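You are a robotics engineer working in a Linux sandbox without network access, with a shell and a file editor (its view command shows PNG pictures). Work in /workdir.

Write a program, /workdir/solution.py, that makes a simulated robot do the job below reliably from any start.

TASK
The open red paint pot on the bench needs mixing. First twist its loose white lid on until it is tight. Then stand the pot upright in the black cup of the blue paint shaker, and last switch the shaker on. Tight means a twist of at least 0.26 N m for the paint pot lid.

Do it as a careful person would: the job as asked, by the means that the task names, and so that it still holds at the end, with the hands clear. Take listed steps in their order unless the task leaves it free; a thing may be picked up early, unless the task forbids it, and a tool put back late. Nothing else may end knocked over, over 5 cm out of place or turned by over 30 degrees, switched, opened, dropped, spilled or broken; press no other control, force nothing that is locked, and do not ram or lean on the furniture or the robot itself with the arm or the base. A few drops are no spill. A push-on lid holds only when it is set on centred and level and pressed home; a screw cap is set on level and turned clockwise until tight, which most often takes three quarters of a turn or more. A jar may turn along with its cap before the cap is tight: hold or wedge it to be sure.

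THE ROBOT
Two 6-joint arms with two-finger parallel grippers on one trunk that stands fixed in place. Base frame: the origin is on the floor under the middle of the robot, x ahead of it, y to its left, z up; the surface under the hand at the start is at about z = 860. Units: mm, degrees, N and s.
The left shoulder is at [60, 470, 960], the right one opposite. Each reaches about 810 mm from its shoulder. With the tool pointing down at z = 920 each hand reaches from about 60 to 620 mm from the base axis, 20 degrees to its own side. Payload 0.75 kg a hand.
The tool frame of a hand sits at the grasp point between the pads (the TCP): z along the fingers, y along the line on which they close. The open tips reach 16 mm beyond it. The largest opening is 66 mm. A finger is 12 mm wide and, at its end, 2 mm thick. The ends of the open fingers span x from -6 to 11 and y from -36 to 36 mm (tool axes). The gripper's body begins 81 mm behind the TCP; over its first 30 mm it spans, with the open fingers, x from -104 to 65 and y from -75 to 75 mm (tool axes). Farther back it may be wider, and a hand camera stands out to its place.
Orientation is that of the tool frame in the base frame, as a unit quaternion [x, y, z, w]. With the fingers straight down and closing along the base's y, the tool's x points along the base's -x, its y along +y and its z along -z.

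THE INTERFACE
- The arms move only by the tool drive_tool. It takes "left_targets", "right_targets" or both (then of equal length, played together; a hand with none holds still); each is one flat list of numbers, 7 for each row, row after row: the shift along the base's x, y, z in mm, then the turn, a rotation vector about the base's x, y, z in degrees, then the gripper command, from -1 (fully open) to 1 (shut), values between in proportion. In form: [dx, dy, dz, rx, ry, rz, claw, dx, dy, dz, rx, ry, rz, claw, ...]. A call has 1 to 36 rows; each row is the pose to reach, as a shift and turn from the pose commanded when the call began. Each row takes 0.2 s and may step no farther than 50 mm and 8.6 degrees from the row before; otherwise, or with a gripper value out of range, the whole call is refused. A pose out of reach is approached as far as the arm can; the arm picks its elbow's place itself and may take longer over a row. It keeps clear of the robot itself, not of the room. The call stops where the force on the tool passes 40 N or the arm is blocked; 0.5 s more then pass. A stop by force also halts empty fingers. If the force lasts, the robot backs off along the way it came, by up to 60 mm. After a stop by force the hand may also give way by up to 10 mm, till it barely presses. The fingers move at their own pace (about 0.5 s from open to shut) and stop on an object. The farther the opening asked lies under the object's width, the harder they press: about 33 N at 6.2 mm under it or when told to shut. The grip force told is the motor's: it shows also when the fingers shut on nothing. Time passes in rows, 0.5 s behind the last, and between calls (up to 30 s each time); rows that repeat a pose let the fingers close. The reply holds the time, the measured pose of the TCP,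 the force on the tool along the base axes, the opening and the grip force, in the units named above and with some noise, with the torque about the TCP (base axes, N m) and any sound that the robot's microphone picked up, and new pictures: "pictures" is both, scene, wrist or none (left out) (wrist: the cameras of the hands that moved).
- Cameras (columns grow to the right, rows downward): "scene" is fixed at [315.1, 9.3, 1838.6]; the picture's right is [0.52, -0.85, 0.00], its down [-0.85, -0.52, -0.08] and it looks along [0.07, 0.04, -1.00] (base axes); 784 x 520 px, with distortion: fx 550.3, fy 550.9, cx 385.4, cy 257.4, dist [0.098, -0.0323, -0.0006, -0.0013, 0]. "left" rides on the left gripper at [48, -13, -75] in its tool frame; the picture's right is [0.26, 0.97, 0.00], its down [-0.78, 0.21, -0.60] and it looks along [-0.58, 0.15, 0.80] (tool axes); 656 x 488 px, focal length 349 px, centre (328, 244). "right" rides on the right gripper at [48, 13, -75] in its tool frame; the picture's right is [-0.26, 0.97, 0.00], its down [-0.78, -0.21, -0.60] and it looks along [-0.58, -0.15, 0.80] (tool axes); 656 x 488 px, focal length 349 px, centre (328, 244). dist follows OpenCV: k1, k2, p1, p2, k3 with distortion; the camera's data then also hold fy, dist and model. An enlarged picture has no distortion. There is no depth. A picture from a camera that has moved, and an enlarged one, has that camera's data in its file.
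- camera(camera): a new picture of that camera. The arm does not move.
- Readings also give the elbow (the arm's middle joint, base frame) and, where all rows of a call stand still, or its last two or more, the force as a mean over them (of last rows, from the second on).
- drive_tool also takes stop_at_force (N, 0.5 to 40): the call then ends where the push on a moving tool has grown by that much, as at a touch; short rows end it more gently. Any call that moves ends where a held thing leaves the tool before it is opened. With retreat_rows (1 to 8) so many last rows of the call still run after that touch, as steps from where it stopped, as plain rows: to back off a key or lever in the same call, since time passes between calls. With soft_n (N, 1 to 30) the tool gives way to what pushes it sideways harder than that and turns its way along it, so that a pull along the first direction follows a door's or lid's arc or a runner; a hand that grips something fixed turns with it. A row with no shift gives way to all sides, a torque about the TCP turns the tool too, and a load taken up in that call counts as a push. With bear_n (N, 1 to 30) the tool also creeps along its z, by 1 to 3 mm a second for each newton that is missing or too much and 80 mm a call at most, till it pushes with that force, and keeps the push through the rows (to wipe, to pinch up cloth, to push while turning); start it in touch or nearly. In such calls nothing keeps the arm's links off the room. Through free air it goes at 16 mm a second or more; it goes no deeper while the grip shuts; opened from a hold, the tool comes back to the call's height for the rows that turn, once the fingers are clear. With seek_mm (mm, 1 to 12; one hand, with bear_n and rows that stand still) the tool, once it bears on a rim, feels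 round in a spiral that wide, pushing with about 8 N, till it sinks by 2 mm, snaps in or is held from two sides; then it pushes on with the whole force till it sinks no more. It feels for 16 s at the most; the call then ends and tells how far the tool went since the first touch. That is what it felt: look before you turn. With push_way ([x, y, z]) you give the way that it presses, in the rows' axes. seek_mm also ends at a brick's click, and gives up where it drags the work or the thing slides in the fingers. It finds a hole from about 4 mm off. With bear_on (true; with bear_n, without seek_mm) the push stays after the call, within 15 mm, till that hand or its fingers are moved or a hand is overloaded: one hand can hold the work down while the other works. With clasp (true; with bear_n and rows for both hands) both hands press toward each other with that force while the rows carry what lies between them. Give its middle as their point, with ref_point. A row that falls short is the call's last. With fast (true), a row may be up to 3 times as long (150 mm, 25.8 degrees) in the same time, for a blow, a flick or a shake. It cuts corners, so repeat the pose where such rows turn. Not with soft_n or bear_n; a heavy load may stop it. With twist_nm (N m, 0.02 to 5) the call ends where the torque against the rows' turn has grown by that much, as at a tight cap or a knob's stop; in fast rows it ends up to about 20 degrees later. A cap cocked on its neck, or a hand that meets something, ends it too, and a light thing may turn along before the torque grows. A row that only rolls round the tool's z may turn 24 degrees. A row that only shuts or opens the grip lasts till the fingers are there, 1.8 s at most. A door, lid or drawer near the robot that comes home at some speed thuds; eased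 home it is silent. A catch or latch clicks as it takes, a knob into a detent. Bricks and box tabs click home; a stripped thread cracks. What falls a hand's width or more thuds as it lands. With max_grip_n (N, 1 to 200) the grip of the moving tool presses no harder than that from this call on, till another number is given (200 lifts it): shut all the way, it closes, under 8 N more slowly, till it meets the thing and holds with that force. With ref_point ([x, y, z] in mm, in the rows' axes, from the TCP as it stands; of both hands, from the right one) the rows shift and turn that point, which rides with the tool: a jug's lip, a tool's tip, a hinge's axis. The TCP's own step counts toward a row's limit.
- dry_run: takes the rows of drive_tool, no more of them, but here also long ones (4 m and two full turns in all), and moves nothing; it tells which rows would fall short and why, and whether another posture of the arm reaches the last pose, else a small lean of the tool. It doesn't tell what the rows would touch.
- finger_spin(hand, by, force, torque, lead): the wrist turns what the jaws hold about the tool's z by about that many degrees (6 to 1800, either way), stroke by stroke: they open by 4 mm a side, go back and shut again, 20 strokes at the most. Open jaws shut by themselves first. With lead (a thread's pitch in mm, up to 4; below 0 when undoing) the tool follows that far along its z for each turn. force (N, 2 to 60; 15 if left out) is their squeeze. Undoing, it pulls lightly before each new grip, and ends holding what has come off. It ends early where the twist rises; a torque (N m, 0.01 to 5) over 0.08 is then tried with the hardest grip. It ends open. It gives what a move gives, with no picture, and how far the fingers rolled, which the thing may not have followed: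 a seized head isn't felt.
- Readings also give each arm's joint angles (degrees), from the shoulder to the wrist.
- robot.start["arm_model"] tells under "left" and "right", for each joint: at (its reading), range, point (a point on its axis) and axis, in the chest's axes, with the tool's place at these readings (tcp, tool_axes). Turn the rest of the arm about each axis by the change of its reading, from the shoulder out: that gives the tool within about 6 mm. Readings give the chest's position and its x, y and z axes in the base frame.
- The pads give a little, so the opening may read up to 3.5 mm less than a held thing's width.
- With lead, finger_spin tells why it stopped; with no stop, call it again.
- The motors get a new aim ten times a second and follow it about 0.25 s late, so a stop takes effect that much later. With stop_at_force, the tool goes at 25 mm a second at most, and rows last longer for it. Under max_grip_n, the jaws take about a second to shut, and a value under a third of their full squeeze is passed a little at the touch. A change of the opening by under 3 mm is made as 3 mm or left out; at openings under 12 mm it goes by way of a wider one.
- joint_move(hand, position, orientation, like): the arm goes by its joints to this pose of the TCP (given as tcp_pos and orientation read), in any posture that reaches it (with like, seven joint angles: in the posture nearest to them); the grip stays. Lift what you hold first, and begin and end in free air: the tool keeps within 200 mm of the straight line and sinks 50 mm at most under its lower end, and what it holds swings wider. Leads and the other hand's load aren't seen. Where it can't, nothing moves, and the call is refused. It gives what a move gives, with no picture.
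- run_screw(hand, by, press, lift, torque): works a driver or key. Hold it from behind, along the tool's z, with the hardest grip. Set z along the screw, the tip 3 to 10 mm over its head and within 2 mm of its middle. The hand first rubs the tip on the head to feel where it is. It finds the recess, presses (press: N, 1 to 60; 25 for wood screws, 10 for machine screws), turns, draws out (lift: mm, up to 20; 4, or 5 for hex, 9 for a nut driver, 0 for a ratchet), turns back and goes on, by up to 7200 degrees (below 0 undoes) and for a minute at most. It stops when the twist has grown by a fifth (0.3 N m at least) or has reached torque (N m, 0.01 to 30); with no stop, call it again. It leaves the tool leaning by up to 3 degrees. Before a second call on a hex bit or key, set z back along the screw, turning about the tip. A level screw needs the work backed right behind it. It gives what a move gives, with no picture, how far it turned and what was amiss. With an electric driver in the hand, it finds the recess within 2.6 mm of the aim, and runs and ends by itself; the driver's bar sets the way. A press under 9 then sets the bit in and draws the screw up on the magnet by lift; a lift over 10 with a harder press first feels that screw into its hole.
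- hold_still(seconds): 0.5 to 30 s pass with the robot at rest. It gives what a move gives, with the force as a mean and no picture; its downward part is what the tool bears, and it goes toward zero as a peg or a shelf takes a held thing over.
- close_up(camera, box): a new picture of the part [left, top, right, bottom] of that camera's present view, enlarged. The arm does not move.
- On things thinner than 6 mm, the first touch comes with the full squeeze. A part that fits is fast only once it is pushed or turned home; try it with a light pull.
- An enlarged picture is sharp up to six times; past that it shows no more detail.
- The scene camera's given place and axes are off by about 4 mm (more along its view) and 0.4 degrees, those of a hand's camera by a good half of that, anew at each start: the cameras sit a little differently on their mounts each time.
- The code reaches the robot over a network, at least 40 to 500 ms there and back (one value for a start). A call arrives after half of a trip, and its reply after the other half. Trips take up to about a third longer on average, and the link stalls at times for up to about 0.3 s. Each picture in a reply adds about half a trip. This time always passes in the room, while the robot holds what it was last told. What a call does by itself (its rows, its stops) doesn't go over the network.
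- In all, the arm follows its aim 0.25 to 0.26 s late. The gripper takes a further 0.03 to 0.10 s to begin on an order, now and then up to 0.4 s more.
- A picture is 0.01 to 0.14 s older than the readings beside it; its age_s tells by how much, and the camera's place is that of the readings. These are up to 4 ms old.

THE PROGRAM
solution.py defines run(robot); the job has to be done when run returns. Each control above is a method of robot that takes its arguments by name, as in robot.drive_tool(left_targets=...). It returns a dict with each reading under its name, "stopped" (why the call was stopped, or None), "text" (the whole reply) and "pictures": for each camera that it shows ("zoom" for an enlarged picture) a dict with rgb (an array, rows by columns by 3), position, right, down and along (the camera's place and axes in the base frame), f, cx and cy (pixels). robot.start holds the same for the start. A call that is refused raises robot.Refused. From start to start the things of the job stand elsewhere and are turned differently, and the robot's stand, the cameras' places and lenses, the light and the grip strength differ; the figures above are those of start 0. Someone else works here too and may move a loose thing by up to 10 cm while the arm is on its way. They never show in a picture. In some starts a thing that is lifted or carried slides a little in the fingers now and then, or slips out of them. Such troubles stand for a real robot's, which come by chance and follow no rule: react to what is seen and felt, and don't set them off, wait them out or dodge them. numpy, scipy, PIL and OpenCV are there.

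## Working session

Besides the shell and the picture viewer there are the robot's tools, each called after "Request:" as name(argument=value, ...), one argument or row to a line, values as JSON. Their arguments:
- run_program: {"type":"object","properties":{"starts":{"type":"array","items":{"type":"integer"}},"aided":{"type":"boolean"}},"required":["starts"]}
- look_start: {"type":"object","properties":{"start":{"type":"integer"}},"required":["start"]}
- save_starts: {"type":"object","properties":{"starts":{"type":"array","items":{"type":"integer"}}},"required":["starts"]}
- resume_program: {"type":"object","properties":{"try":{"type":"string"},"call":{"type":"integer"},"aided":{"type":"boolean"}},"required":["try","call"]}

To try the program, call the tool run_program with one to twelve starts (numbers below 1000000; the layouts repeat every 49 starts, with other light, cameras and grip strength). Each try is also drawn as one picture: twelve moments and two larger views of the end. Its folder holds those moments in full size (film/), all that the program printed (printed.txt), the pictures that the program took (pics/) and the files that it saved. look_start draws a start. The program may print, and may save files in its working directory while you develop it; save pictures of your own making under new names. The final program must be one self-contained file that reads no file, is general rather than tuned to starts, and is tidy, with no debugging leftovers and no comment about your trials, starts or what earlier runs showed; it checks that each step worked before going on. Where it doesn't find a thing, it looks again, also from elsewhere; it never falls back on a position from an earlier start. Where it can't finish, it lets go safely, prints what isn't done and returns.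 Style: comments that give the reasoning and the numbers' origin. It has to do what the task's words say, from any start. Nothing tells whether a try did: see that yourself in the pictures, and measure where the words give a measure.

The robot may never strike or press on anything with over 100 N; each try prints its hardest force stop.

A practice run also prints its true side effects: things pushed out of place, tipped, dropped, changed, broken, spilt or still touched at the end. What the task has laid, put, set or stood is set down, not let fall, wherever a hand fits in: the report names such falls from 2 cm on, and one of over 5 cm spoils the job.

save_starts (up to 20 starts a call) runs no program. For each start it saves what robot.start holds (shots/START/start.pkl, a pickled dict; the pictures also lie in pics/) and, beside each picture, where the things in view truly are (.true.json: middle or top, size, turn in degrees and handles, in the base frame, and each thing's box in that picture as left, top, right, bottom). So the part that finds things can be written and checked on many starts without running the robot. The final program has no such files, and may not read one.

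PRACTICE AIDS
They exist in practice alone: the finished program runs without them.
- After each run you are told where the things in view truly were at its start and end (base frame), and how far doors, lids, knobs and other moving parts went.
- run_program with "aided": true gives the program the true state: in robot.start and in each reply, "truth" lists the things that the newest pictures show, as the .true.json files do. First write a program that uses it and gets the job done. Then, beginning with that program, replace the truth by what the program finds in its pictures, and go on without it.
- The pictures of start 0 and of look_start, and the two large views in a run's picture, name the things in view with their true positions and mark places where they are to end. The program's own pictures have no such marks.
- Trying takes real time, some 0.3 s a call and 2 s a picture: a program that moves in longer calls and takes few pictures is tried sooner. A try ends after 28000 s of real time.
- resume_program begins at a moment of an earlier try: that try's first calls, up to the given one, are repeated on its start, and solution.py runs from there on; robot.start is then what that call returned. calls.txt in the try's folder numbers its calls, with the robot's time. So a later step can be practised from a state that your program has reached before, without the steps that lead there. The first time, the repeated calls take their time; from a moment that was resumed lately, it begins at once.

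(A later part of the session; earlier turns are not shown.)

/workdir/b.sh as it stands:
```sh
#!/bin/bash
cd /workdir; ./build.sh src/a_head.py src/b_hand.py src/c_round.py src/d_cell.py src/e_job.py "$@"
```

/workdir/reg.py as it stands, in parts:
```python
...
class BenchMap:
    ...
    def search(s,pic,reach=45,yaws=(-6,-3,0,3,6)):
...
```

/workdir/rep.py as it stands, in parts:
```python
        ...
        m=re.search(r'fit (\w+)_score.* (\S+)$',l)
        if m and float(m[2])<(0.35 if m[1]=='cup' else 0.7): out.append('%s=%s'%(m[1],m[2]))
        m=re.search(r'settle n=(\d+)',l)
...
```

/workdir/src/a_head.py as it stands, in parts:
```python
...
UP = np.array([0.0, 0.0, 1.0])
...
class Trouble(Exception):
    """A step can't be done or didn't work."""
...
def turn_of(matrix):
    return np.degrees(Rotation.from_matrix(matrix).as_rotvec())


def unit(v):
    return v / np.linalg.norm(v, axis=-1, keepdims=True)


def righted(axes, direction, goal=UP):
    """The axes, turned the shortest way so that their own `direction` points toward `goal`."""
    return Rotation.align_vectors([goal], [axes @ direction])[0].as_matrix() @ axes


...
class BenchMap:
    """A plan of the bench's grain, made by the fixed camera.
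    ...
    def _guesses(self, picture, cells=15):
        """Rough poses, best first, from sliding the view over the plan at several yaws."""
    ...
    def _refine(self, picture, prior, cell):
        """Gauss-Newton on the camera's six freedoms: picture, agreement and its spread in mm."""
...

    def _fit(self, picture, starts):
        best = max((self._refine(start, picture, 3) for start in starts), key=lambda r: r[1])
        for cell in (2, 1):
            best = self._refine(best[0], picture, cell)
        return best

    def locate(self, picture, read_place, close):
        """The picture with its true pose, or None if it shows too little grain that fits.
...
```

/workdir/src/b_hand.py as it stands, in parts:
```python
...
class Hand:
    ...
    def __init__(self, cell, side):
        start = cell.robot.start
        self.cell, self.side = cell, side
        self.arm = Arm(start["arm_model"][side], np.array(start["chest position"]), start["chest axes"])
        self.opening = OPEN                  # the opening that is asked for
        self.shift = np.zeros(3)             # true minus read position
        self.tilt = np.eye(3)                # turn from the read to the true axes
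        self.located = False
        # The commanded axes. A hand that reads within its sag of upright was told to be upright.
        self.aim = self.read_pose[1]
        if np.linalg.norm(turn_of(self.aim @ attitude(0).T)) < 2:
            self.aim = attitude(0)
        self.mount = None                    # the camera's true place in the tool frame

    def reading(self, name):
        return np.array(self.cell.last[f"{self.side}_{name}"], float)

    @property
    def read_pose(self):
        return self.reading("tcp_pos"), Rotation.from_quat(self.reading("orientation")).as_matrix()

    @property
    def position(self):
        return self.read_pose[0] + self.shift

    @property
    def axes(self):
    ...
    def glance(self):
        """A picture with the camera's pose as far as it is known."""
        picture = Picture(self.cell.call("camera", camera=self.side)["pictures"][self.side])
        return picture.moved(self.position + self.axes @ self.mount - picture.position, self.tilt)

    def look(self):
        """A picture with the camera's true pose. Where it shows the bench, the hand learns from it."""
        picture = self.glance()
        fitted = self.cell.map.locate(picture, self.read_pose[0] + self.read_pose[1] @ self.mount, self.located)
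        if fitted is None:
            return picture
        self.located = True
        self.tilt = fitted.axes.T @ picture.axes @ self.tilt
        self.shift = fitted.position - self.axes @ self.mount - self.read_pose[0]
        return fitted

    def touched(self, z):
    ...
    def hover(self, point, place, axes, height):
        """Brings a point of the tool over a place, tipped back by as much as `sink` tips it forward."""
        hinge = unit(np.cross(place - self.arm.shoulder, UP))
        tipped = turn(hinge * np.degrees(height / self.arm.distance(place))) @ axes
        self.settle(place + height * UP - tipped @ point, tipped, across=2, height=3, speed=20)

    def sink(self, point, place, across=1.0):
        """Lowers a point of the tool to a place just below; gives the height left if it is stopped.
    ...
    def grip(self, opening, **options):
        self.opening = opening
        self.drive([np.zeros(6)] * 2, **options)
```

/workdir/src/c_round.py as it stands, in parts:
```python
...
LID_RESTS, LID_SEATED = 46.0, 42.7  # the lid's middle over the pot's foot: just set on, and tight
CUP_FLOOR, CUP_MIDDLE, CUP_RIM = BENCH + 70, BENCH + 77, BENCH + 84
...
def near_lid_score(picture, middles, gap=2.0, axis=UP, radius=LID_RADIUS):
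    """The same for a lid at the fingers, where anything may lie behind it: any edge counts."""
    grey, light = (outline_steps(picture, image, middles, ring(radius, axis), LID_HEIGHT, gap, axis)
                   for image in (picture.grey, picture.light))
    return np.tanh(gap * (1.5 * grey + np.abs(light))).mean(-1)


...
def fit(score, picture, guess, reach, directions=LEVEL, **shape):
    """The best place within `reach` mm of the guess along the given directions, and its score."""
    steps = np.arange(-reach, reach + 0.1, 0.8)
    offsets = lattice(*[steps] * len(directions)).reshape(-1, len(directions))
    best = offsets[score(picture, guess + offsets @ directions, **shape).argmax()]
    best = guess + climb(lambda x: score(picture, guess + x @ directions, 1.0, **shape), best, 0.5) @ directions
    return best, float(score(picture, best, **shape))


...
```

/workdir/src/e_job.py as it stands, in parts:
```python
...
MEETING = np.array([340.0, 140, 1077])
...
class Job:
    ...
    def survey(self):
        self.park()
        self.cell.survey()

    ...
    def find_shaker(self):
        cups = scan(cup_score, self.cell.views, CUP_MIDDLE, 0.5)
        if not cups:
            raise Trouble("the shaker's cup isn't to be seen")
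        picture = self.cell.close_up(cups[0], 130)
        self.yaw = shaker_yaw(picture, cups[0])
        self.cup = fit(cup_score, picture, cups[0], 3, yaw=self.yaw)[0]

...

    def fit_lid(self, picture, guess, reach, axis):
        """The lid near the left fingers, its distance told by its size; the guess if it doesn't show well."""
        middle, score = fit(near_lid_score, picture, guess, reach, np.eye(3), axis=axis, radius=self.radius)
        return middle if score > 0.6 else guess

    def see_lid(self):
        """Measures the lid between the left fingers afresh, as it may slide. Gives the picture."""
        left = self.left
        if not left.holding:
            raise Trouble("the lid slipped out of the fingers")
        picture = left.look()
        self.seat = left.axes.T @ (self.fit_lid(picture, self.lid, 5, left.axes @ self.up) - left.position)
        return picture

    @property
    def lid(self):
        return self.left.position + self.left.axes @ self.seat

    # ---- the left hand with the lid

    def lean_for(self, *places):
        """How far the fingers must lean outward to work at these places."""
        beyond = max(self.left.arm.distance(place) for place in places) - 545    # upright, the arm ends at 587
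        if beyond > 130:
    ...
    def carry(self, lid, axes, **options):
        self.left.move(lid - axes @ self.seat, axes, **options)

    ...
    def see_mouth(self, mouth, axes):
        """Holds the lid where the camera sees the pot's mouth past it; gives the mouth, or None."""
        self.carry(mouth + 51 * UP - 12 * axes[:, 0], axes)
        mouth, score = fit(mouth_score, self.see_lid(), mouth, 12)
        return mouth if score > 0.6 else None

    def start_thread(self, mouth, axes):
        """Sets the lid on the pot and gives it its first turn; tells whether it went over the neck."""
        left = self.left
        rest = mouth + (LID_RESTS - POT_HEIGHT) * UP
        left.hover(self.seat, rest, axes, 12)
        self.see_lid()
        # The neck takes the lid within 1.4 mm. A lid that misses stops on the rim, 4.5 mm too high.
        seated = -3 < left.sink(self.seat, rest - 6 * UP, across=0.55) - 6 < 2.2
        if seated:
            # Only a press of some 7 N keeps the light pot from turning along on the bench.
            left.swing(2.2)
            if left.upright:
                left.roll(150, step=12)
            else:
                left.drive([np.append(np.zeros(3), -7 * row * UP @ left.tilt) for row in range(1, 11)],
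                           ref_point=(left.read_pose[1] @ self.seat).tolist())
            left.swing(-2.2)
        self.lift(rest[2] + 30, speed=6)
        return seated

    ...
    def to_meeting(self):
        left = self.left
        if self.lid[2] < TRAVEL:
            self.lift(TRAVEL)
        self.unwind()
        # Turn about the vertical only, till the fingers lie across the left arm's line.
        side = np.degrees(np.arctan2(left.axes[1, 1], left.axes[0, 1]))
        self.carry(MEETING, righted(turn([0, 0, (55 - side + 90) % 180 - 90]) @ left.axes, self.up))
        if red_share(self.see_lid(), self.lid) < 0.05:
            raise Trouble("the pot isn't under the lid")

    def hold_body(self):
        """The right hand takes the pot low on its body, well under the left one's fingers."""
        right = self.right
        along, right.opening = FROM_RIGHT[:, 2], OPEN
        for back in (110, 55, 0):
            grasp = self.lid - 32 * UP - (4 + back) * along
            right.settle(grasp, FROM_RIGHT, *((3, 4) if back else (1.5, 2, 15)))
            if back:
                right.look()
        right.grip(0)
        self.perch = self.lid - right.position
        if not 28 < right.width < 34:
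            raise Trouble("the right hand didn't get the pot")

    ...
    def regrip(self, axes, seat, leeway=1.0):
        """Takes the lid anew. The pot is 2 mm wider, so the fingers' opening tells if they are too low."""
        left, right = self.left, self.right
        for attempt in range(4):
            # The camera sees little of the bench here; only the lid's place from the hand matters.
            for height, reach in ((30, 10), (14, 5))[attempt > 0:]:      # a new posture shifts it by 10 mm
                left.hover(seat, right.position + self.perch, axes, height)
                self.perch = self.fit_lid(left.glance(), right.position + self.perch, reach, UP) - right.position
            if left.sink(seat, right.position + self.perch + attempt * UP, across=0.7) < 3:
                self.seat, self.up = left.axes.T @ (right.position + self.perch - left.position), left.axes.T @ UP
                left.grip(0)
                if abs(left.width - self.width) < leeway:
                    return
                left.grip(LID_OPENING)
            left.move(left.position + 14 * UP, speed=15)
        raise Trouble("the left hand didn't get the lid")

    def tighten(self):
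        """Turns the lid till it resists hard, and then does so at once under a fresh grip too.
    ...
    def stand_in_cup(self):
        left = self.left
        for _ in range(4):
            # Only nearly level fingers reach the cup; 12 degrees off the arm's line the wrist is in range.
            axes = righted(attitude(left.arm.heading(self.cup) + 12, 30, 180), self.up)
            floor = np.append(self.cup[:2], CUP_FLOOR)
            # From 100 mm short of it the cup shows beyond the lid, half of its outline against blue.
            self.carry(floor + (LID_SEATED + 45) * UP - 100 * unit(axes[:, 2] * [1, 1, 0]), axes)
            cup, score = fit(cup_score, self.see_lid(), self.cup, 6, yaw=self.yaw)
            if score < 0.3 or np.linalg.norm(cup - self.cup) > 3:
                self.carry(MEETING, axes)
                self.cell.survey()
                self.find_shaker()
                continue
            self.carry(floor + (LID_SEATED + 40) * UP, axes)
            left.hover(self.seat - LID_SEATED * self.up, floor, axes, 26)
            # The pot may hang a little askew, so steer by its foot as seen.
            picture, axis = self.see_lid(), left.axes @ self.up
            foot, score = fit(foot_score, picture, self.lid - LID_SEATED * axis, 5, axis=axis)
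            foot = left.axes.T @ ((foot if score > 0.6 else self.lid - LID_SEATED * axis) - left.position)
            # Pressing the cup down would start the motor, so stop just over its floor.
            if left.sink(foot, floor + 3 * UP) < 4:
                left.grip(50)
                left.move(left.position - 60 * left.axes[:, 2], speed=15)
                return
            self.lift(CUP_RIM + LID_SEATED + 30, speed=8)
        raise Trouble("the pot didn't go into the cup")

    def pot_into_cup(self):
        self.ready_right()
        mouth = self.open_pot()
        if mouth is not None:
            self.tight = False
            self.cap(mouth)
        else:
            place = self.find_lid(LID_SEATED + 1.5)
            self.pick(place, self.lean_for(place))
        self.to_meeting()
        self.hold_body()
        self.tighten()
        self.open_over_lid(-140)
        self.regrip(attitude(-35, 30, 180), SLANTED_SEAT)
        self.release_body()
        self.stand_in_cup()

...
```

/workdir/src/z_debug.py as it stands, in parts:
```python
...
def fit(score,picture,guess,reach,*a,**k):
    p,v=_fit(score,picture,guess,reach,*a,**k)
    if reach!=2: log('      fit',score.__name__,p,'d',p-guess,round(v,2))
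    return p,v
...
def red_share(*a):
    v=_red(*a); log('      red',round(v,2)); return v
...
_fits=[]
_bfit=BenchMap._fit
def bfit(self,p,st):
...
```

View /workdir/pics/m.png

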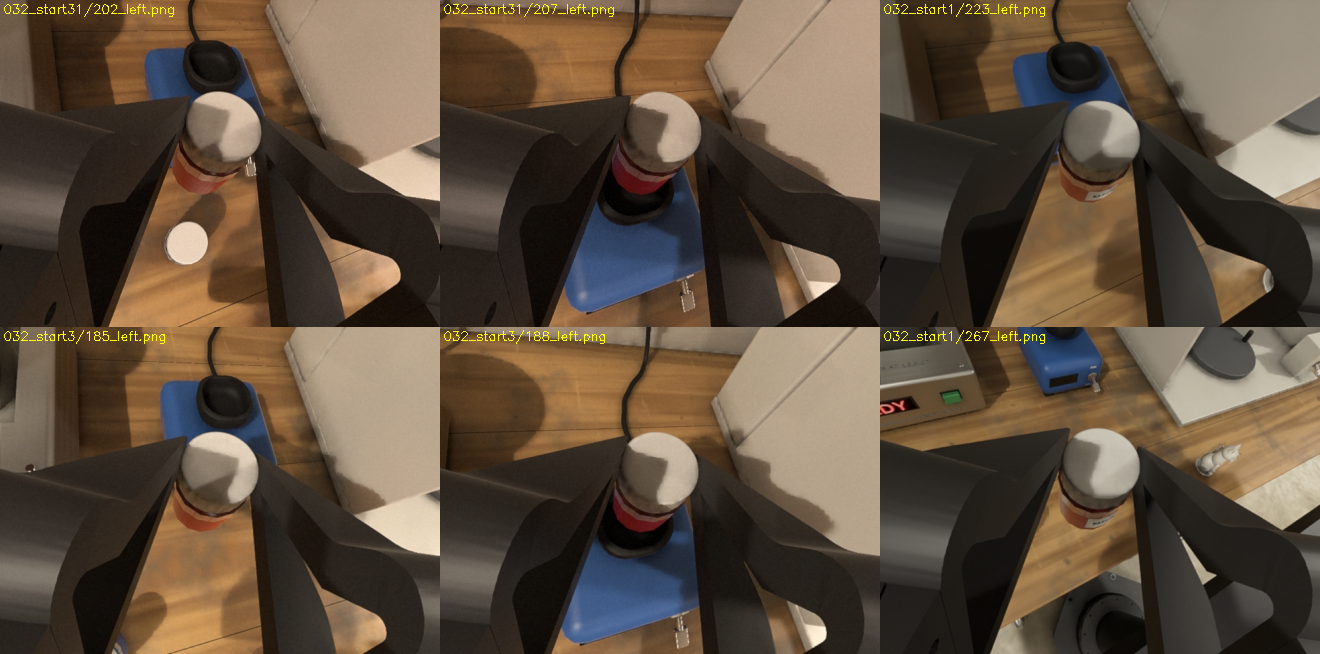

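```bash
cd /workdir && python3 - <<'EOF'
p='src/a_head.py'; s=open(p).read()
a=s.index('    def _fit(self')
s=s[:a]+'''    def locate(self, picture):
        """The picture with its true pose, or None if it shows too little grain that fits."""
        best = max((self._refine(start, picture, 3) for start in [picture] + self._guesses(picture)[:3]),
                   key=lambda result: result[1])
        for cell in (2, 1):
            best = self._refine(best[0], picture, cell)
        # A right fit agrees by 0.5 or more and a chance fit by about 0.25.
        return best[0] if best[1] > 0.42 and best[2] < 2.5 else None
'''
open(p,'w').write(s)

p='src/b_hand.py'; s=open(p).read()
s=s.replace('''        fitted = self.cell.map.locate(picture, self.read_pose[0] + self.read_pose[1] @ self.mount, self.located)
        if fitted is None:
            return picture
        self.located = True
        self.tilt = fitted.axes.T @ picture.axes @ self.tilt
        self.shift = fitted.position - self.axes @ self.mount - self.read_pose[0]
        return fitted
''','''        fitted = self.cell.map.locate(picture)
        if fitted is None:
            return picture
        tilt = fitted.axes.T @ picture.axes @ self.tilt
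        shift = fitted.position - tilt @ self.read_pose[1] @ self.mount - self.read_pose[0]
        if np.abs(shift).max() > 28 or np.linalg.norm(turn_of(tilt)) > 11:      # more than an arm is ever off
            return picture
        self.shift, self.tilt = shift, tilt
        return fitted
''')
s=s.replace("        self.located = False\n","")
open(p,'w').write(s)

p='src/c_round.py'; s=open(p).read()
s=s.replace('''    best = offsets[score(picture, guess + offsets''','''    offsets = offsets[np.linalg.norm(offsets @ directions, axis=1) < reach + 0.8]
    best = offsets[score(picture, guess + offsets''')
open(p,'w').write(s)

p='src/e_job.py'; s=open(p).read()
a=s.index('    def fit_lid(self'); b=s.index('    @property\n    def lid')
s=s[:a]+'''    def fit_lid(self, picture, guess, reach, axis):
        """The lid near the left fingers; the guess if it doesn't show well.

        Only its size tells its distance, which a shadow can mimic, so a change of that must pay for itself.
        """
        ray = unit(guess - picture.position)
        side = unit(np.cross(ray, picture.axes[1]))

        def score(picture, middles, gap=2.0):
            cost = 0.07 * np.abs((middles - guess) @ ray) / reach
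            return near_lid_score(picture, middles, gap, axis, self.radius) - cost
        middle, value = fit(score, picture, guess, reach, np.array([side, np.cross(ray, side), 2.5 * ray]))
        return middle if value > 0.6 else guess

    def see_lid(self, picture):
        """Measures the lid between the left fingers afresh, as it may slide. Gives the picture back."""
        left = self.left
        if not left.holding:
            raise Trouble("the lid slipped out of the fingers")
        self.seat = left.axes.T @ (self.fit_lid(picture, self.lid, 5, left.axes @ self.up) - left.position)
        return picture

'''+s[b:]
s=s.replace("fit(mouth_score, self.see_lid(), mouth, 12)","fit(mouth_score, self.see_lid(self.left.look()), mouth, 12)")
s=s.replace('''        left.hover(self.seat, rest, axes, 12)
        self.see_lid()
''','''        left.hover(self.seat, rest, axes, 12)
        self.see_lid(left.look())
''')
s=s.replace('''        if red_share(self.see_lid(), self.lid) < 0.05:
            raise Trouble("the pot isn't under the lid")
''','''        return self.see_lid(left.look())
''')
s=s.replace('''        self.to_meeting()
        self.hold_body()
        self.tighten()
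''','''        if red_share(self.to_meeting(), self.lid) < 0.05:
            raise Trouble("the pot isn't under the lid")
        self.hold_body()
        self.tighten()
''')
s=s.replace("if not 28 < right.width < 34","if not 27 < right.width < 34")
s=s.replace("for height, reach in ((30, 10), (14, 5))[attempt > 0:]:      # a new posture shifts it by 10 mm","for height, reach in ((35, 24), (14, 6))[attempt > 0:]:      # a new posture shifts it by up to 20 mm")
a=s.index('            floor = np.append(self.cup[:2], CUP_FLOOR)\n'); b=s.index('                left.grip(50)')
s=s[:a]+'''            over = (CUP_FLOOR - CUP_MIDDLE + LID_SEATED + 45) * UP
            # From 100 mm short of it the cup shows beyond the lid, half of its outline against blue.
            self.carry(self.cup + over - 100 * unit(axes[:, 2] * [1, 1, 0]), axes)
            cup, score = fit(cup_score, left.look(), self.cup, 15, yaw=self.yaw)
            if score < 0.3:
                self.carry(MEETING, axes)
                self.cell.survey()
                self.find_shaker()
                continue
            axes = righted(axes, self.up)
            self.carry(cup + over, axes)
            left.hover(self.seat - LID_SEATED * self.up, np.append(cup[:2], CUP_FLOOR), axes, 26)
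            # The pot has 3 mm of room and may hang askew: steer by its foot and the cup's near edge as seen.
            picture, axis = self.see_lid(left.glance()), left.axes @ self.up
            seen, score = fit(cup_score, picture, cup, 5, yaw=self.yaw)
            floor = np.append((seen if score > 0.18 else cup)[:2], CUP_FLOOR)
            seen, score = fit(foot_score, picture, self.lid - LID_SEATED * axis, 5, axis=axis)
            foot = left.axes.T @ ((seen if score > 0.6 else self.lid - LID_SEATED * axis) - left.position)
            # Pressing the cup down would start the motor, so stop just over its floor.
            if left.sink(foot, floor + 3 * UP, across=0.8) < 4:
'''+s[b:]
open(p,'w').write(s)

p='src/z_debug.py'; s=open(p).read()
a=s.index('_bfit=BenchMap._fit'); b=s.index('def look(self)')
s=s[:a]+'''_bfit=BenchMap._refine
def bfit(self,p,prior,cell):
    r=_bfit(self,p,prior,cell)
    if cell==1: _fits.append('(%.2f %.1f)'%r[1:])
    return r
BenchMap._refine=bfit
'''+s[b:]
open(p,'w').write(s)
s=open('rep.py').read()
s=s.replace("m=re.search(r'fit (\\w+)_score.* (\\S+)$',l)","m=re.search(r'fit (\\w*?)_?score.* (\\S+)$',l)")
s=s.replace("out.append('%s=%s'%(m[1],m[2]))","out.append('%s=%s'%(m[1] or 'near',m[2]))\n        m=re.search(r'fit (cup|foot)_score.* d (\\[.*\\])',l)\n        if m and out and any('STAND' in o for o in out[-6:]): out.append(m[1][0]+'d'+','.join(m[2][1:-1].split()[:2]))")
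open('rep.py','w').write(s)
EOF
./b.sh src/z_debug.py
```

```text
(no output)
```

Request:
run_program(
  starts=[1,31,9,25,33,46],
  aided=true,
)

```text
start 1: the program ran to its end; ended at 312 s after 236 calls; force stops 0; side effects: none; picture: runs/033_start1/film.png
truly, at the start (base frame, mm): paint pot middle [453.0, 355.0, 882.0], turned 159.0 degrees; paint shaker cup seat top [608.0, 30.0, 930.0], turned -90.0 degrees; paint shaker mode switch middle [530.0, 2.0, 887.0], turned to -0.0 degrees (shut 0.0, open 40.0); unpainted owl figure middle [380.0, 300.0, 894.0], turned -90.0 degrees; paint pot lid middle [365.0, 186.0, 903.0], turned -60.0 degrees; paint pot lid middle [430.0, 276.0, 903.0], turned -85.0 degrees; paint pot middle [365.0, 186.0, 882.0], turned -60.0 degrees; paint pot middle [430.0, 276.0, 882.0], turned -85.0 degrees; paint pot lid middle [450.0, 200.0, 866.0], turned 180.0 degrees; spray booth fan switch middle [435.0, -495.0, 896.0], turned to -0.0 degrees (shut 0.0, open 40.0); plinth middle [370.0, 450.0, 871.0], turned -90.0 degrees; sponge middle [350.0, -580.0, 876.0]; bench drill feed lever middle [551.0, 464.0, 1182.0], turned to -0.0 degrees (shut 0.0, open 60.0); ultrasonic cleaner start key middle [546.0, 195.0, 902.0], slid to -0.0 (shut 0.0, open 3.0); bench drill power switch middle [535.0, 520.0, 1094.0], turned to -0.0 degrees (shut 0.0, open 40.0); plinth middle [370.0, 530.0, 871.0], turned -90.0 degrees
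truly, at the end (base frame, mm): paint pot middle [608.0, 36.0, 952.0], turned -46.0 degrees; paint shaker cup seat top [608.0, 33.0, 930.0], turned -90.0 degrees; paint shaker mode switch middle [529.0, 2.0, 899.0], turned to 39.9 degrees (shut 0.0, open 40.0); unpainted cat figure middle [350.0, -120.0, 892.0], turned -80.0 degrees; bench drill power switch middle [535.0, 520.0, 1094.0], turned to -0.0 degrees (shut 0.0, open 40.0); bench drill feed lever middle [551.0, 464.0, 1182.0], turned to -0.0 degrees (shut 0.0, open 60.0); plinth middle [370.0, 530.0, 871.0], turned -90.0 degrees; plinth middle [370.0, 450.0, 871.0], turned -90.0 degrees; unpainted owl figure middle [380.0, 300.0, 894.0], turned -90.0 degrees; bench drill quill middle [580.0, 520.0, 1027.0], slid to 0.0 (shut 0.0, open 56.0); filament spool middle [380.0, 685.0, 883.0], turned -40.0 degrees; bench drill chuck middle [580.0, 520.0, 992.0], turned to -0.0 degrees (shut 0.0, open 360.0); paint pot lid middle [430.0, 276.0, 903.0], turned -85.0 degrees; spray booth fan switch middle [435.0, -495.0, 896.0], turned to -0.0 degrees (shut 0.0, open 40.0); paint pot middle [430.0, 276.0, 882.0], turned -85.0 degrees; bench drill middle [620.0, 520.0, 1010.0], turned -90.0 degrees
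truly, parts that move: paint shaker mode switch turns from 0 (shut) to 40 (open) degrees: -0 at the start, -0 to 40 on the way, 39.9 at the end; spray booth fan switch turns from 0 (shut) to 40 (open) degrees: -0 at the start, -0 to -0 on the way, -0 at the end; bench drill feed lever turns from 0 (shut) to 60 (open) degrees: -0 at the start, -0 to -0 on the way, -0 at the end; ultrasonic cleaner start key slides from 0 (shut) to 3 (open) mm: -0 at the start, -0 to -0 on the way, -0 at the end; bench drill power switch turns from 0 (shut) to 40 (open) degrees: -0 at the start, -0 to -0 on the way, -0 at the end; bench drill quill slides from 0 (shut) to 56 (open) mm: 0 at the start, 0 to 0 on the way, 0 at the end; bench drill chuck turns from 0 (shut) to 360 (open) degrees: -0 at the start, -0 to -0 on the way, -0 at the end; bench drill bit slides from 0 (shut) to 14 (open) mm: -0 at the start, -0 to -0 on the way, -0 at the end
Done: the lid is tight, the pot stands in the cup and the shaker runs.

start 31: the program ran to its end; ended at 354 s after 249 calls; force stops 0; side effects: none; picture: runs/033_start31/film.png
truly, at the start (base frame, mm): paint pot middle [549.0, 180.0, 882.0], turned 70.0 degrees; paint shaker cup seat top [658.0, 30.0, 930.0], turned -90.0 degrees; paint shaker mode switch middle [580.0, 2.0, 887.0], turned to -0.0 degrees (shut 0.0, open 40.0); unpainted cat figure middle [400.0, -120.0, 892.0], turned -80.0 degrees; unpainted owl figure middle [430.0, 300.0, 894.0], turned -90.0 degrees; paint pot lid middle [464.0, -10.0, 903.0], turned -60.0 degrees; paint pot middle [464.0, -10.0, 882.0], turned -60.0 degrees; paint pot lid middle [500.0, 200.0, 866.0], turned 180.0 degrees; paint pot lid middle [529.0, 80.0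, 903.0], turned -85.0 degrees; paint pot middle [529.0, 80.0, 882.0], turned -85.0 degrees; ultrasonic cleaner start key middle [596.0, 195.0, 902.0], slid to -0.0 (shut 0.0, open 3.0); plinth middle [420.0, 450.0, 871.0], turned -90.0 degrees; paint shaker cup middle [658.0, 30.0, 933.0], slid to -0.0 (shut 0.0, open 4.0); paint shaker middle [650.0, 30.0, 890.0], turned -90.0 degrees; cleaner tank middle [715.0, 250.0, 955.0], turned -180.0 degrees; plinth middle [420.0, 530.0, 871.0], turned -90.0 degrees
truly, at the end (base frame, mm): paint pot middle [657.0, 27.0, 952.0], turned 112.0 degrees; paint shaker cup seat top [658.0, 29.0, 930.0], turned -91.0 degrees; paint shaker mode switch middle [579.0, 3.0, 899.0], turned to 39.9 degrees (shut 0.0, open 40.0); unpainted cat figure middle [400.0, -120.0, 892.0], turned -80.0 degrees; paint pot lid middle [464.0, -10.0, 903.0], turned -60.0 degrees; plinth middle [420.0, 450.0, 871.0], turned -90.0 degrees; paint pot middle [464.0, -10.0, 882.0], turned -60.0 degrees; bench drill power switch middle [585.0, 520.0, 1094.0], turned to -0.0 degrees (shut 0.0, open 40.0); plinth middle [420.0, 530.0, 871.0], turned -90.0 degrees; unpainted owl figure middle [430.0, 300.0, 894.0], turned -90.0 degrees; filament spool middle [430.0, 685.0, 883.0], turned -40.0 degrees; bench drill quill middle [630.0, 520.0, 1027.0], slid to 0.0 (shut 0.0, open 56.0); paint pot lid middle [529.0, 80.0, 903.0], turned -85.0 degrees; bench drill chuck middle [630.0, 520.0, 992.0], turned to -0.0 degrees (shut 0.0, open 360.0); paint pot middle [529.0, 80.0, 882.0], turned -85.0 degrees
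truly, parts that move: paint shaker mode switch turns from 0 (shut) to 40 (open) degrees: -0 at the start, -0 to 40 on the way, 39.9 at the end; ultrasonic cleaner start key slides from 0 (shut) to 3 (open) mm: -0 at the start, -0 to -0 on the way, -0 at the end; paint shaker cup slides from 0 (shut) to 4 (open) mm: -0 at the start, -0 to 0.1 on the way, -0 at the end; spray booth turntable turns from 0 (shut) to 360 (open) degrees: 0 at the start, 0 to 0 on the way, 0 at the end; paint shaker shaft slides from -3 (shut) to 3 (open) mm: 0 at the start, -3 to 2.7 on the way, -1.9 at the end; spray booth fan switch turns from 0 (shut) to 40 (open) degrees: -0 at the start, -0 to -0 on the way, -0 at the end; bench drill quill slides from 0 (shut) to 56 (open) mm: 0 at the start, 0 to 0 on the way, 0 at the end; bench drill chuck turns from 0 (shut) to 360 (open) degrees: -0 at the start, -0 to -0 on the way, -0 at the end
Done: the lid is tight, the pot stands in the cup and the shaker runs.

start 9: the program ran to its end; ended at 336 s after 235 calls; force stops 0; side effects: none; picture: runs/033_start9/film.png
truly, at the start (base frame, mm): paint pot middle [300.0, 243.0, 882.0], turned -34.0 degrees; paint shaker cup seat top [608.0, -20.0, 930.0], turned -90.0 degrees; paint shaker mode switch middle [530.0, -48.0, 887.0], turned to -0.0 degrees (shut 0.0, open 40.0); bench drill feed lever middle [551.0, 414.0, 1182.0], turned to -0.0 degrees (shut 0.0, open 60.0); unpainted owl figure middle [380.0, 250.0, 894.0], turned -90.0 degrees; spray booth fan switch middle [435.0, -545.0, 896.0], turned to -0.0 degrees (shut 0.0, open 40.0); sponge middle [350.0, -630.0, 876.0]; plinth middle [370.0, 400.0, 871.0], turned -90.0 degrees; paint pot lid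 middle [450.0, 150.0, 866.0], turned 180.0 degrees; bench drill quill middle [580.0, 470.0, 1027.0], slid to 0.0 (shut 0.0, open 56.0); plinth middle [370.0, 480.0, 871.0], turned -90.0 degrees; paint pot lid middle [397.0, 30.0, 903.0], turned -85.0 degrees; bench drill chuck middle [580.0, 470.0, 992.0], turned to -0.0 degrees (shut 0.0, open 360.0); ultrasonic cleaner start key middle [546.0, 145.0, 902.0], slid to -0.0 (shut 0.0, open 3.0); bench drill bit middle [580.0, 470.0, 962.0], slid to -0.0 (shut 0.0, open 14.0); spray booth turntable middle [560.0, -361.0, 880.0], turned to 0.0 degrees (shut 0.0, open 360.0)
truly, at the end (base frame, mm): paint pot middle [606.0, -21.0, 952.0], turned 144.0 degrees; paint shaker cup seat top [608.0, -18.0, 930.0], turned -90.0 degrees; paint shaker mode switch middle [529.0, -47.0, 899.0], turned to 39.9 degrees (shut 0.0, open 40.0); unpainted cat figure middle [350.0, -170.0, 892.0], turned -80.0 degrees; paint pot lid middle [332.0, -60.0, 903.0], turned -60.0 degrees; paint pot middle [332.0, -60.0, 882.0], turned -60.0 degrees; bench drill power switch middle [535.0, 470.0, 1094.0], turned to -0.0 degrees (shut 0.0, open 40.0); bench drill feed lever middle [551.0, 414.0, 1182.0], turned to -0.0 degrees (shut 0.0, open 60.0); plinth middle [370.0, 480.0, 871.0], turned -90.0 degrees; plinth middle [370.0, 400.0, 871.0], turned -90.0 degrees; paint pot lid middle [397.0, 30.0, 903.0], turned -85.0 degrees; paint pot middle [397.0, 30.0, 882.0], turned -85.0 degrees; filament spool middle [380.0, 635.0, 883.0], turned -40.0 degrees; bench drill quill middle [580.0, 470.0, 1027.0], slid to 0.0 (shut 0.0, open 56.0); unpainted owl figure middle [380.0, 250.0, 894.0], turned -90.0 degrees; bench drill chuck middle [580.0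, 470.0, 992.0], turned to -0.0 degrees (shut 0.0, open 360.0)
truly, parts that move: paint shaker mode switch turns from 0 (shut) to 40 (open) degrees: -0 at the start, -0 to 40 on the way, 39.9 at the end; bench drill feed lever turns from 0 (shut) to 60 (open) degrees: -0 at the start, -0 to -0 on the way, -0 at the end; spray booth fan switch turns from 0 (shut) to 40 (open) degrees: -0 at the start, -0 to -0 on the way, -0 at the end; bench drill quill slides from 0 (shut) to 56 (open) mm: 0 at the start, 0 to 0 on the way, 0 at the end; bench drill chuck turns from 0 (shut) to 360 (open) degrees: -0 at the start, -0 to -0 on the way, -0 at the end; ultrasonic cleaner start key slides from 0 (shut) to 3 (open) mm: -0 at the start, -0 to -0 on the way, -0 at the end; bench drill bit slides from 0 (shut) to 14 (open) mm: -0 at the start, -0 to -0 on the way, -0 at the end; spray booth turntable turns from 0 (shut) to 360 (open) degrees: 0 at the start, 0 to 0 on the way, 0 at the end
Done: the lid is tight, the pot stands in the cup and the shaker runs.

start 25: the program ran to its end; ended at 356 s after 242 calls; force stops 0; side effects: none; picture: runs/033_start25/film.png
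truly, at the start (base frame, mm): paint pot middle [503.0, 133.0, 882.0], turned -18.0 degrees; paint shaker cup seat top [658.0, 30.0, 930.0], turned -90.0 degrees; paint shaker mode switch middle [580.0, 2.0, 887.0], turned to -0.0 degrees (shut 0.0, open 40.0); paint pot lid middle [415.0, -58.0, 903.0], turned -60.0 degrees; unpainted cat figure middle [400.0, -120.0, 892.0], turned -80.0 degrees; paint pot middle [415.0, -58.0, 882.0], turned -60.0 degrees; unpainted owl figure middle [430.0, 300.0, 894.0], turned -90.0 degrees; paint pot lid middle [480.0, 32.0, 903.0], turned -85.0 degrees; paint pot lid middle [500.0, 200.0, 866.0], turned 180.0 degrees; paint pot middle [480.0, 32.0, 882.0], turned -85.0 degrees; ultrasonic cleaner start key middle [596.0, 195.0, 902.0], slid to -0.0 (shut 0.0, open 3.0); plinth middle [420.0, 450.0, 871.0], turned -90.0 degrees; bench drill feed lever middle [601.0, 464.0, 1182.0], turned to -0.0 degrees (shut 0.0, open 60.0); paint shaker cup middle [658.0, 30.0, 933.0], slid to -0.0 (shut 0.0, open 4.0); paint shaker middle [650.0, 30.0, 890.0], turned -90.0 degrees; plinth middle [420.0, 530.0, 871.0], turned -90.0 degrees
truly, at the end (base frame, mm): paint pot middle [659.0, 35.0, 952.0], turned 28.0 degrees; paint shaker cup seat top [658.0, 32.0, 930.0], turned -90.0 degrees; paint shaker mode switch middle [579.0, 2.0, 899.0], turned to 39.8 degrees (shut 0.0, open 40.0); unpainted cat figure middle [400.0, -120.0, 892.0], turned -80.0 degrees; paint pot lid middle [415.0, -58.0, 903.0], turned -60.0 degrees; paint pot middle [415.0, -58.0, 882.0], turned -60.0 degrees; plinth middle [420.0, 450.0, 871.0], turned -90.0 degrees; bench drill feed lever middle [601.0, 464.0, 1182.0], turned to -0.0 degrees (shut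 0.0, open 60.0); plinth middle [420.0, 530.0, 871.0], turned -90.0 degrees; unpainted owl figure middle [430.0, 300.0, 894.0], turned -90.0 degrees; paint pot lid middle [480.0, 32.0, 903.0], turned -85.0 degrees; paint pot middle [480.0, 32.0, 882.0], turned -85.0 degrees; filament spool middle [430.0, 685.0, 883.0], turned -40.0 degrees; bench drill quill middle [630.0, 520.0, 1027.0], slid to 0.0 (shut 0.0, open 56.0); bench drill chuck middle [630.0, 520.0, 992.0], turned to -0.0 degrees (shut 0.0, open 360.0); spray booth fan switch middle [485.0, -495.0, 896.0], turned to -0.0 degrees (shut 0.0, open 40.0)
truly, parts that move: paint shaker mode switch turns from 0 (shut) to 40 (open) degrees: -0 at the start, -0 to 39.8 on the way, 39.8 at the end; ultrasonic cleaner start key slides from 0 (shut) to 3 (open) mm: -0 at the start, -0 to -0 on the way, -0 at the end; bench drill feed lever turns from 0 (shut) to 60 (open) degrees: -0 at the start, -0 to -0 on the way, -0 at the end; paint shaker cup slides from 0 (shut) to 4 (open) mm: -0 at the start, -0 to 0.1 on the way, 0 at the end; spray booth fan switch turns from 0 (shut) to 40 (open) degrees: -0 at the start, -0 to -0 on the way, -0 at the end; bench drill quill slides from 0 (shut) to 56 (open) mm: 0 at the start, 0 to 0 on the way, 0 at the end; bench drill chuck turns from 0 (shut) to 360 (open) degrees: -0 at the start, -0 to -0 on the way, -0 at the end; spray booth turntable turns from 0 (shut) to 360 (open) degrees: 0 at the start, 0 to 0 on the way, 0 at the end
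Done: the lid is tight, the pot stands in the cup and the shaker runs.

start 33: the program ran to its end; ended at 360 s after 233 calls; force stops 0; side effects: none; picture: runs/033_start33/film.png
truly, at the start (base frame, mm): paint pot middle [311.0, 390.0, 882.0], turned 54.0 degrees; paint shaker cup seat top [608.0, 80.0, 930.0], turned -90.0 degrees; paint shaker mode switch middle [530.0, 52.0, 887.0], turned to -0.0 degrees (shut 0.0, open 40.0); unpainted owl figure middle [380.0, 350.0, 894.0], turned -90.0 degrees; bench drill feed lever middle [551.0, 514.0, 1182.0], turned to -0.0 degrees (shut 0.0, open 60.0); bench drill power switch middle [535.0, 570.0, 1094.0], turned to -0.0 degrees (shut 0.0, open 40.0); plinth middle [370.0, 500.0, 871.0], turned -90.0 degrees; paint pot lid middle [430.0, 185.0, 903.0], turned -85.0 degrees; paint pot lid middle [450.0, 250.0, 866.0], turned 180.0 degrees; sponge middle [350.0, -530.0, 876.0]; spray booth fan switch middle [435.0, -445.0, 896.0], turned to -0.0 degrees (shut 0.0, open 40.0); paint pot middle [430.0, 185.0, 882.0], turned -85.0 degrees; ultrasonic cleaner start key middle [546.0, 245.0, 902.0], slid to -0.0 (shut 0.0, open 3.0); bench drill quill middle [580.0, 570.0, 1027.0], slid to 0.0 (shut 0.0, open 56.0); bench drill chuck middle [580.0, 570.0, 992.0], turned to -0.0 degrees (shut 0.0, open 360.0); plinth middle [370.0, 580.0, 871.0], turned -90.0 degrees
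truly, at the end (base frame, mm): paint pot middle [607.0, 81.0, 952.0], turned -152.0 degrees; paint shaker cup seat top [608.0, 83.0, 930.0], turned -90.0 degrees; paint shaker mode switch middle [529.0, 53.0, 899.0], turned to 39.9 degrees (shut 0.0, open 40.0); unpainted cat figure middle [350.0, -70.0, 892.0], turned -80.0 degrees; bench drill feed lever middle [551.0, 514.0, 1182.0], turned to -0.0 degrees (shut 0.0, open 60.0); bench drill power switch middle [535.0, 570.0, 1094.0], turned to -0.0 degrees (shut 0.0, open 40.0); plinth middle [370.0, 500.0, 871.0], turned -90.0 degrees; unpainted owl figure middle [380.0, 350.0, 894.0], turned -90.0 degrees; plinth middle [370.0, 580.0, 871.0], turned -90.0 degrees; spray booth fan switch middle [435.0, -445.0, 896.0], turned to -0.0 degrees (shut 0.0, open 40.0); spray booth turntable middle [560.0, -261.0, 880.0], turned to 0.0 degrees (shut 0.0, open 360.0); paint pot lid middle [365.0, 95.0, 903.0], turned -60.0 degrees; bench drill quill middle [580.0, 570.0, 1027.0], slid to 0.0 (shut 0.0, open 56.0); paint pot middle [365.0, 95.0, 882.0], turned -60.0 degrees; bench drill chuck middle [580.0, 570.0, 992.0], turned to -0.0 degrees (shut 0.0, open 360.0); filament spool middle [380.0, 735.0, 883.0], turned -40.0 degrees
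truly, parts that move: paint shaker mode switch turns from 0 (shut) to 40 (open) degrees: -0 at the start, -0 to 39.9 on the way, 39.9 at the end; bench drill feed lever turns from 0 (shut) to 60 (open) degrees: -0 at the start, -0 to -0 on the way, -0 at the end; bench drill power switch turns from 0 (shut) to 40 (open) degrees: -0 at the start, -0 to -0 on the way, -0 at the end; spray booth fan switch turns from 0 (shut) to 40 (open) degrees: -0 at the start, -0 to -0 on the way, -0 at the end; ultrasonic cleaner start key slides from 0 (shut) to 3 (open) mm: -0 at the start, -0 to -0 on the way, -0 at the end; bench drill quill slides from 0 (shut) to 56 (open) mm: 0 at the start, 0 to 0 on the way, 0 at the end; bench drill chuck turns from 0 (shut) to 360 (open) degrees: -0 at the start, -0 to -0 on the way, -0 at the end; bench drill bit slides from 0 (shut) to 14 (open) mm: -0 at the start, -0 to -0 on the way, -0 at the end
Done: the lid is tight, the pot stands in the cup and the shaker runs.

start 46: the program ran to its end; ended at 398 s after 235 calls; force stops 0; side effects: none; picture: runs/033_start46/film.png
truly, at the start (base frame, mm): paint pot middle [429.0, 243.0, 882.0], turned -87.0 degrees; paint shaker cup seat top [658.0, 30.0, 930.0], turned -90.0 degrees; paint shaker mode switch middle [580.0, 2.0, 887.0], turned to -0.0 degrees (shut 0.0, open 40.0); unpainted cat figure middle [400.0, -120.0, 892.0], turned -80.0 degrees; paint pot lid middle [415.0, 49.0, 903.0], turned -60.0 degrees; paint pot middle [415.0, 49.0, 882.0], turned -60.0 degrees; unpainted owl figure middle [430.0, 300.0, 894.0], turned -90.0 degrees; paint pot lid middle [480.0, 139.0, 903.0], turned -85.0 degrees; plinth middle [420.0, 450.0, 871.0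], turned -90.0 degrees; paint pot middle [480.0, 139.0, 882.0], turned -85.0 degrees; paint pot lid middle [500.0, 200.0, 866.0], turned 180.0 degrees; bench drill power switch middle [585.0, 520.0, 1094.0], turned to -0.0 degrees (shut 0.0, open 40.0); plinth middle [420.0, 530.0, 871.0], turned -90.0 degrees; ultrasonic cleaner start key middle [596.0, 195.0, 902.0], slid to -0.0 (shut 0.0, open 3.0); paint shaker cup middle [658.0, 30.0, 933.0], slid to -0.0 (shut 0.0, open 4.0); bench drill quill middle [630.0, 520.0, 1027.0], slid to 0.0 (shut 0.0, open 56.0)
truly, at the end (base frame, mm): paint pot middle [656.0, 36.0, 952.0], turned 68.0 degrees; paint shaker cup seat top [658.0, 33.0, 930.0], turned -90.0 degrees; paint shaker mode switch middle [580.0, 2.0, 899.0], turned to 39.9 degrees (shut 0.0, open 40.0); unpainted cat figure middle [400.0, -120.0, 892.0], turned -80.0 degrees; bench drill power switch middle [585.0, 520.0, 1094.0], turned to -0.0 degrees (shut 0.0, open 40.0); plinth middle [420.0, 450.0, 871.0], turned -90.0 degrees; plinth middle [420.0, 530.0, 871.0], turned -90.0 degrees; paint pot lid middle [415.0, 49.0, 903.0], turned -60.0 degrees; unpainted owl figure middle [430.0, 300.0, 894.0], turned -90.0 degrees; paint pot middle [415.0, 49.0, 882.0], turned -60.0 degrees; filament spool middle [430.0, 685.0, 883.0], turned -40.0 degrees; bench drill quill middle [630.0, 520.0, 1027.0], slid to 0.0 (shut 0.0, open 56.0); bench drill chuck middle [630.0, 520.0, 992.0], turned to -0.0 degrees (shut 0.0, open 360.0); spray booth turntable middle [610.0, -311.0, 880.0], turned to 0.0 degrees (shut 0.0, open 360.0); spray booth fan switch middle [484.0, -495.0, 896.0], turned to -0.0 degrees (shut 0.0, open 40.0); paint pot lid middle [480.0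, 139.0, 903.0], turned -85.0 degrees
truly, parts that move: paint shaker mode switch turns from 0 (shut) to 40 (open) degrees: -0 at the start, -0 to 40 on the way, 39.9 at the end; bench drill power switch turns from 0 (shut) to 40 (open) degrees: -0 at the start, -0 to -0 on the way, -0 at the end; ultrasonic cleaner start key slides from 0 (shut) to 3 (open) mm: -0 at the start, -0 to -0 on the way, -0 at the end; paint shaker cup slides from 0 (shut) to 4 (open) mm: -0 at the start, -0 to 0.1 on the way, 0.1 at the end; bench drill quill slides from 0 (shut) to 56 (open) mm: 0 at the start, 0 to 0 on the way, 0 at the end; spray booth fan switch turns from 0 (shut) to 40 (open) degrees: -0 at the start, -0 to -0 on the way, -0 at the end; bench drill chuck turns from 0 (shut) to 360 (open) degrees: -0 at the start, -0 to -0 on the way, -0 at the end; bench drill bit slides from 0 (shut) to 14 (open) mm: -0 at the start, -0 to -0 on the way, -0 at the end
Done: the lid is tight, the pot stands in the cup and the shaker runs.
```

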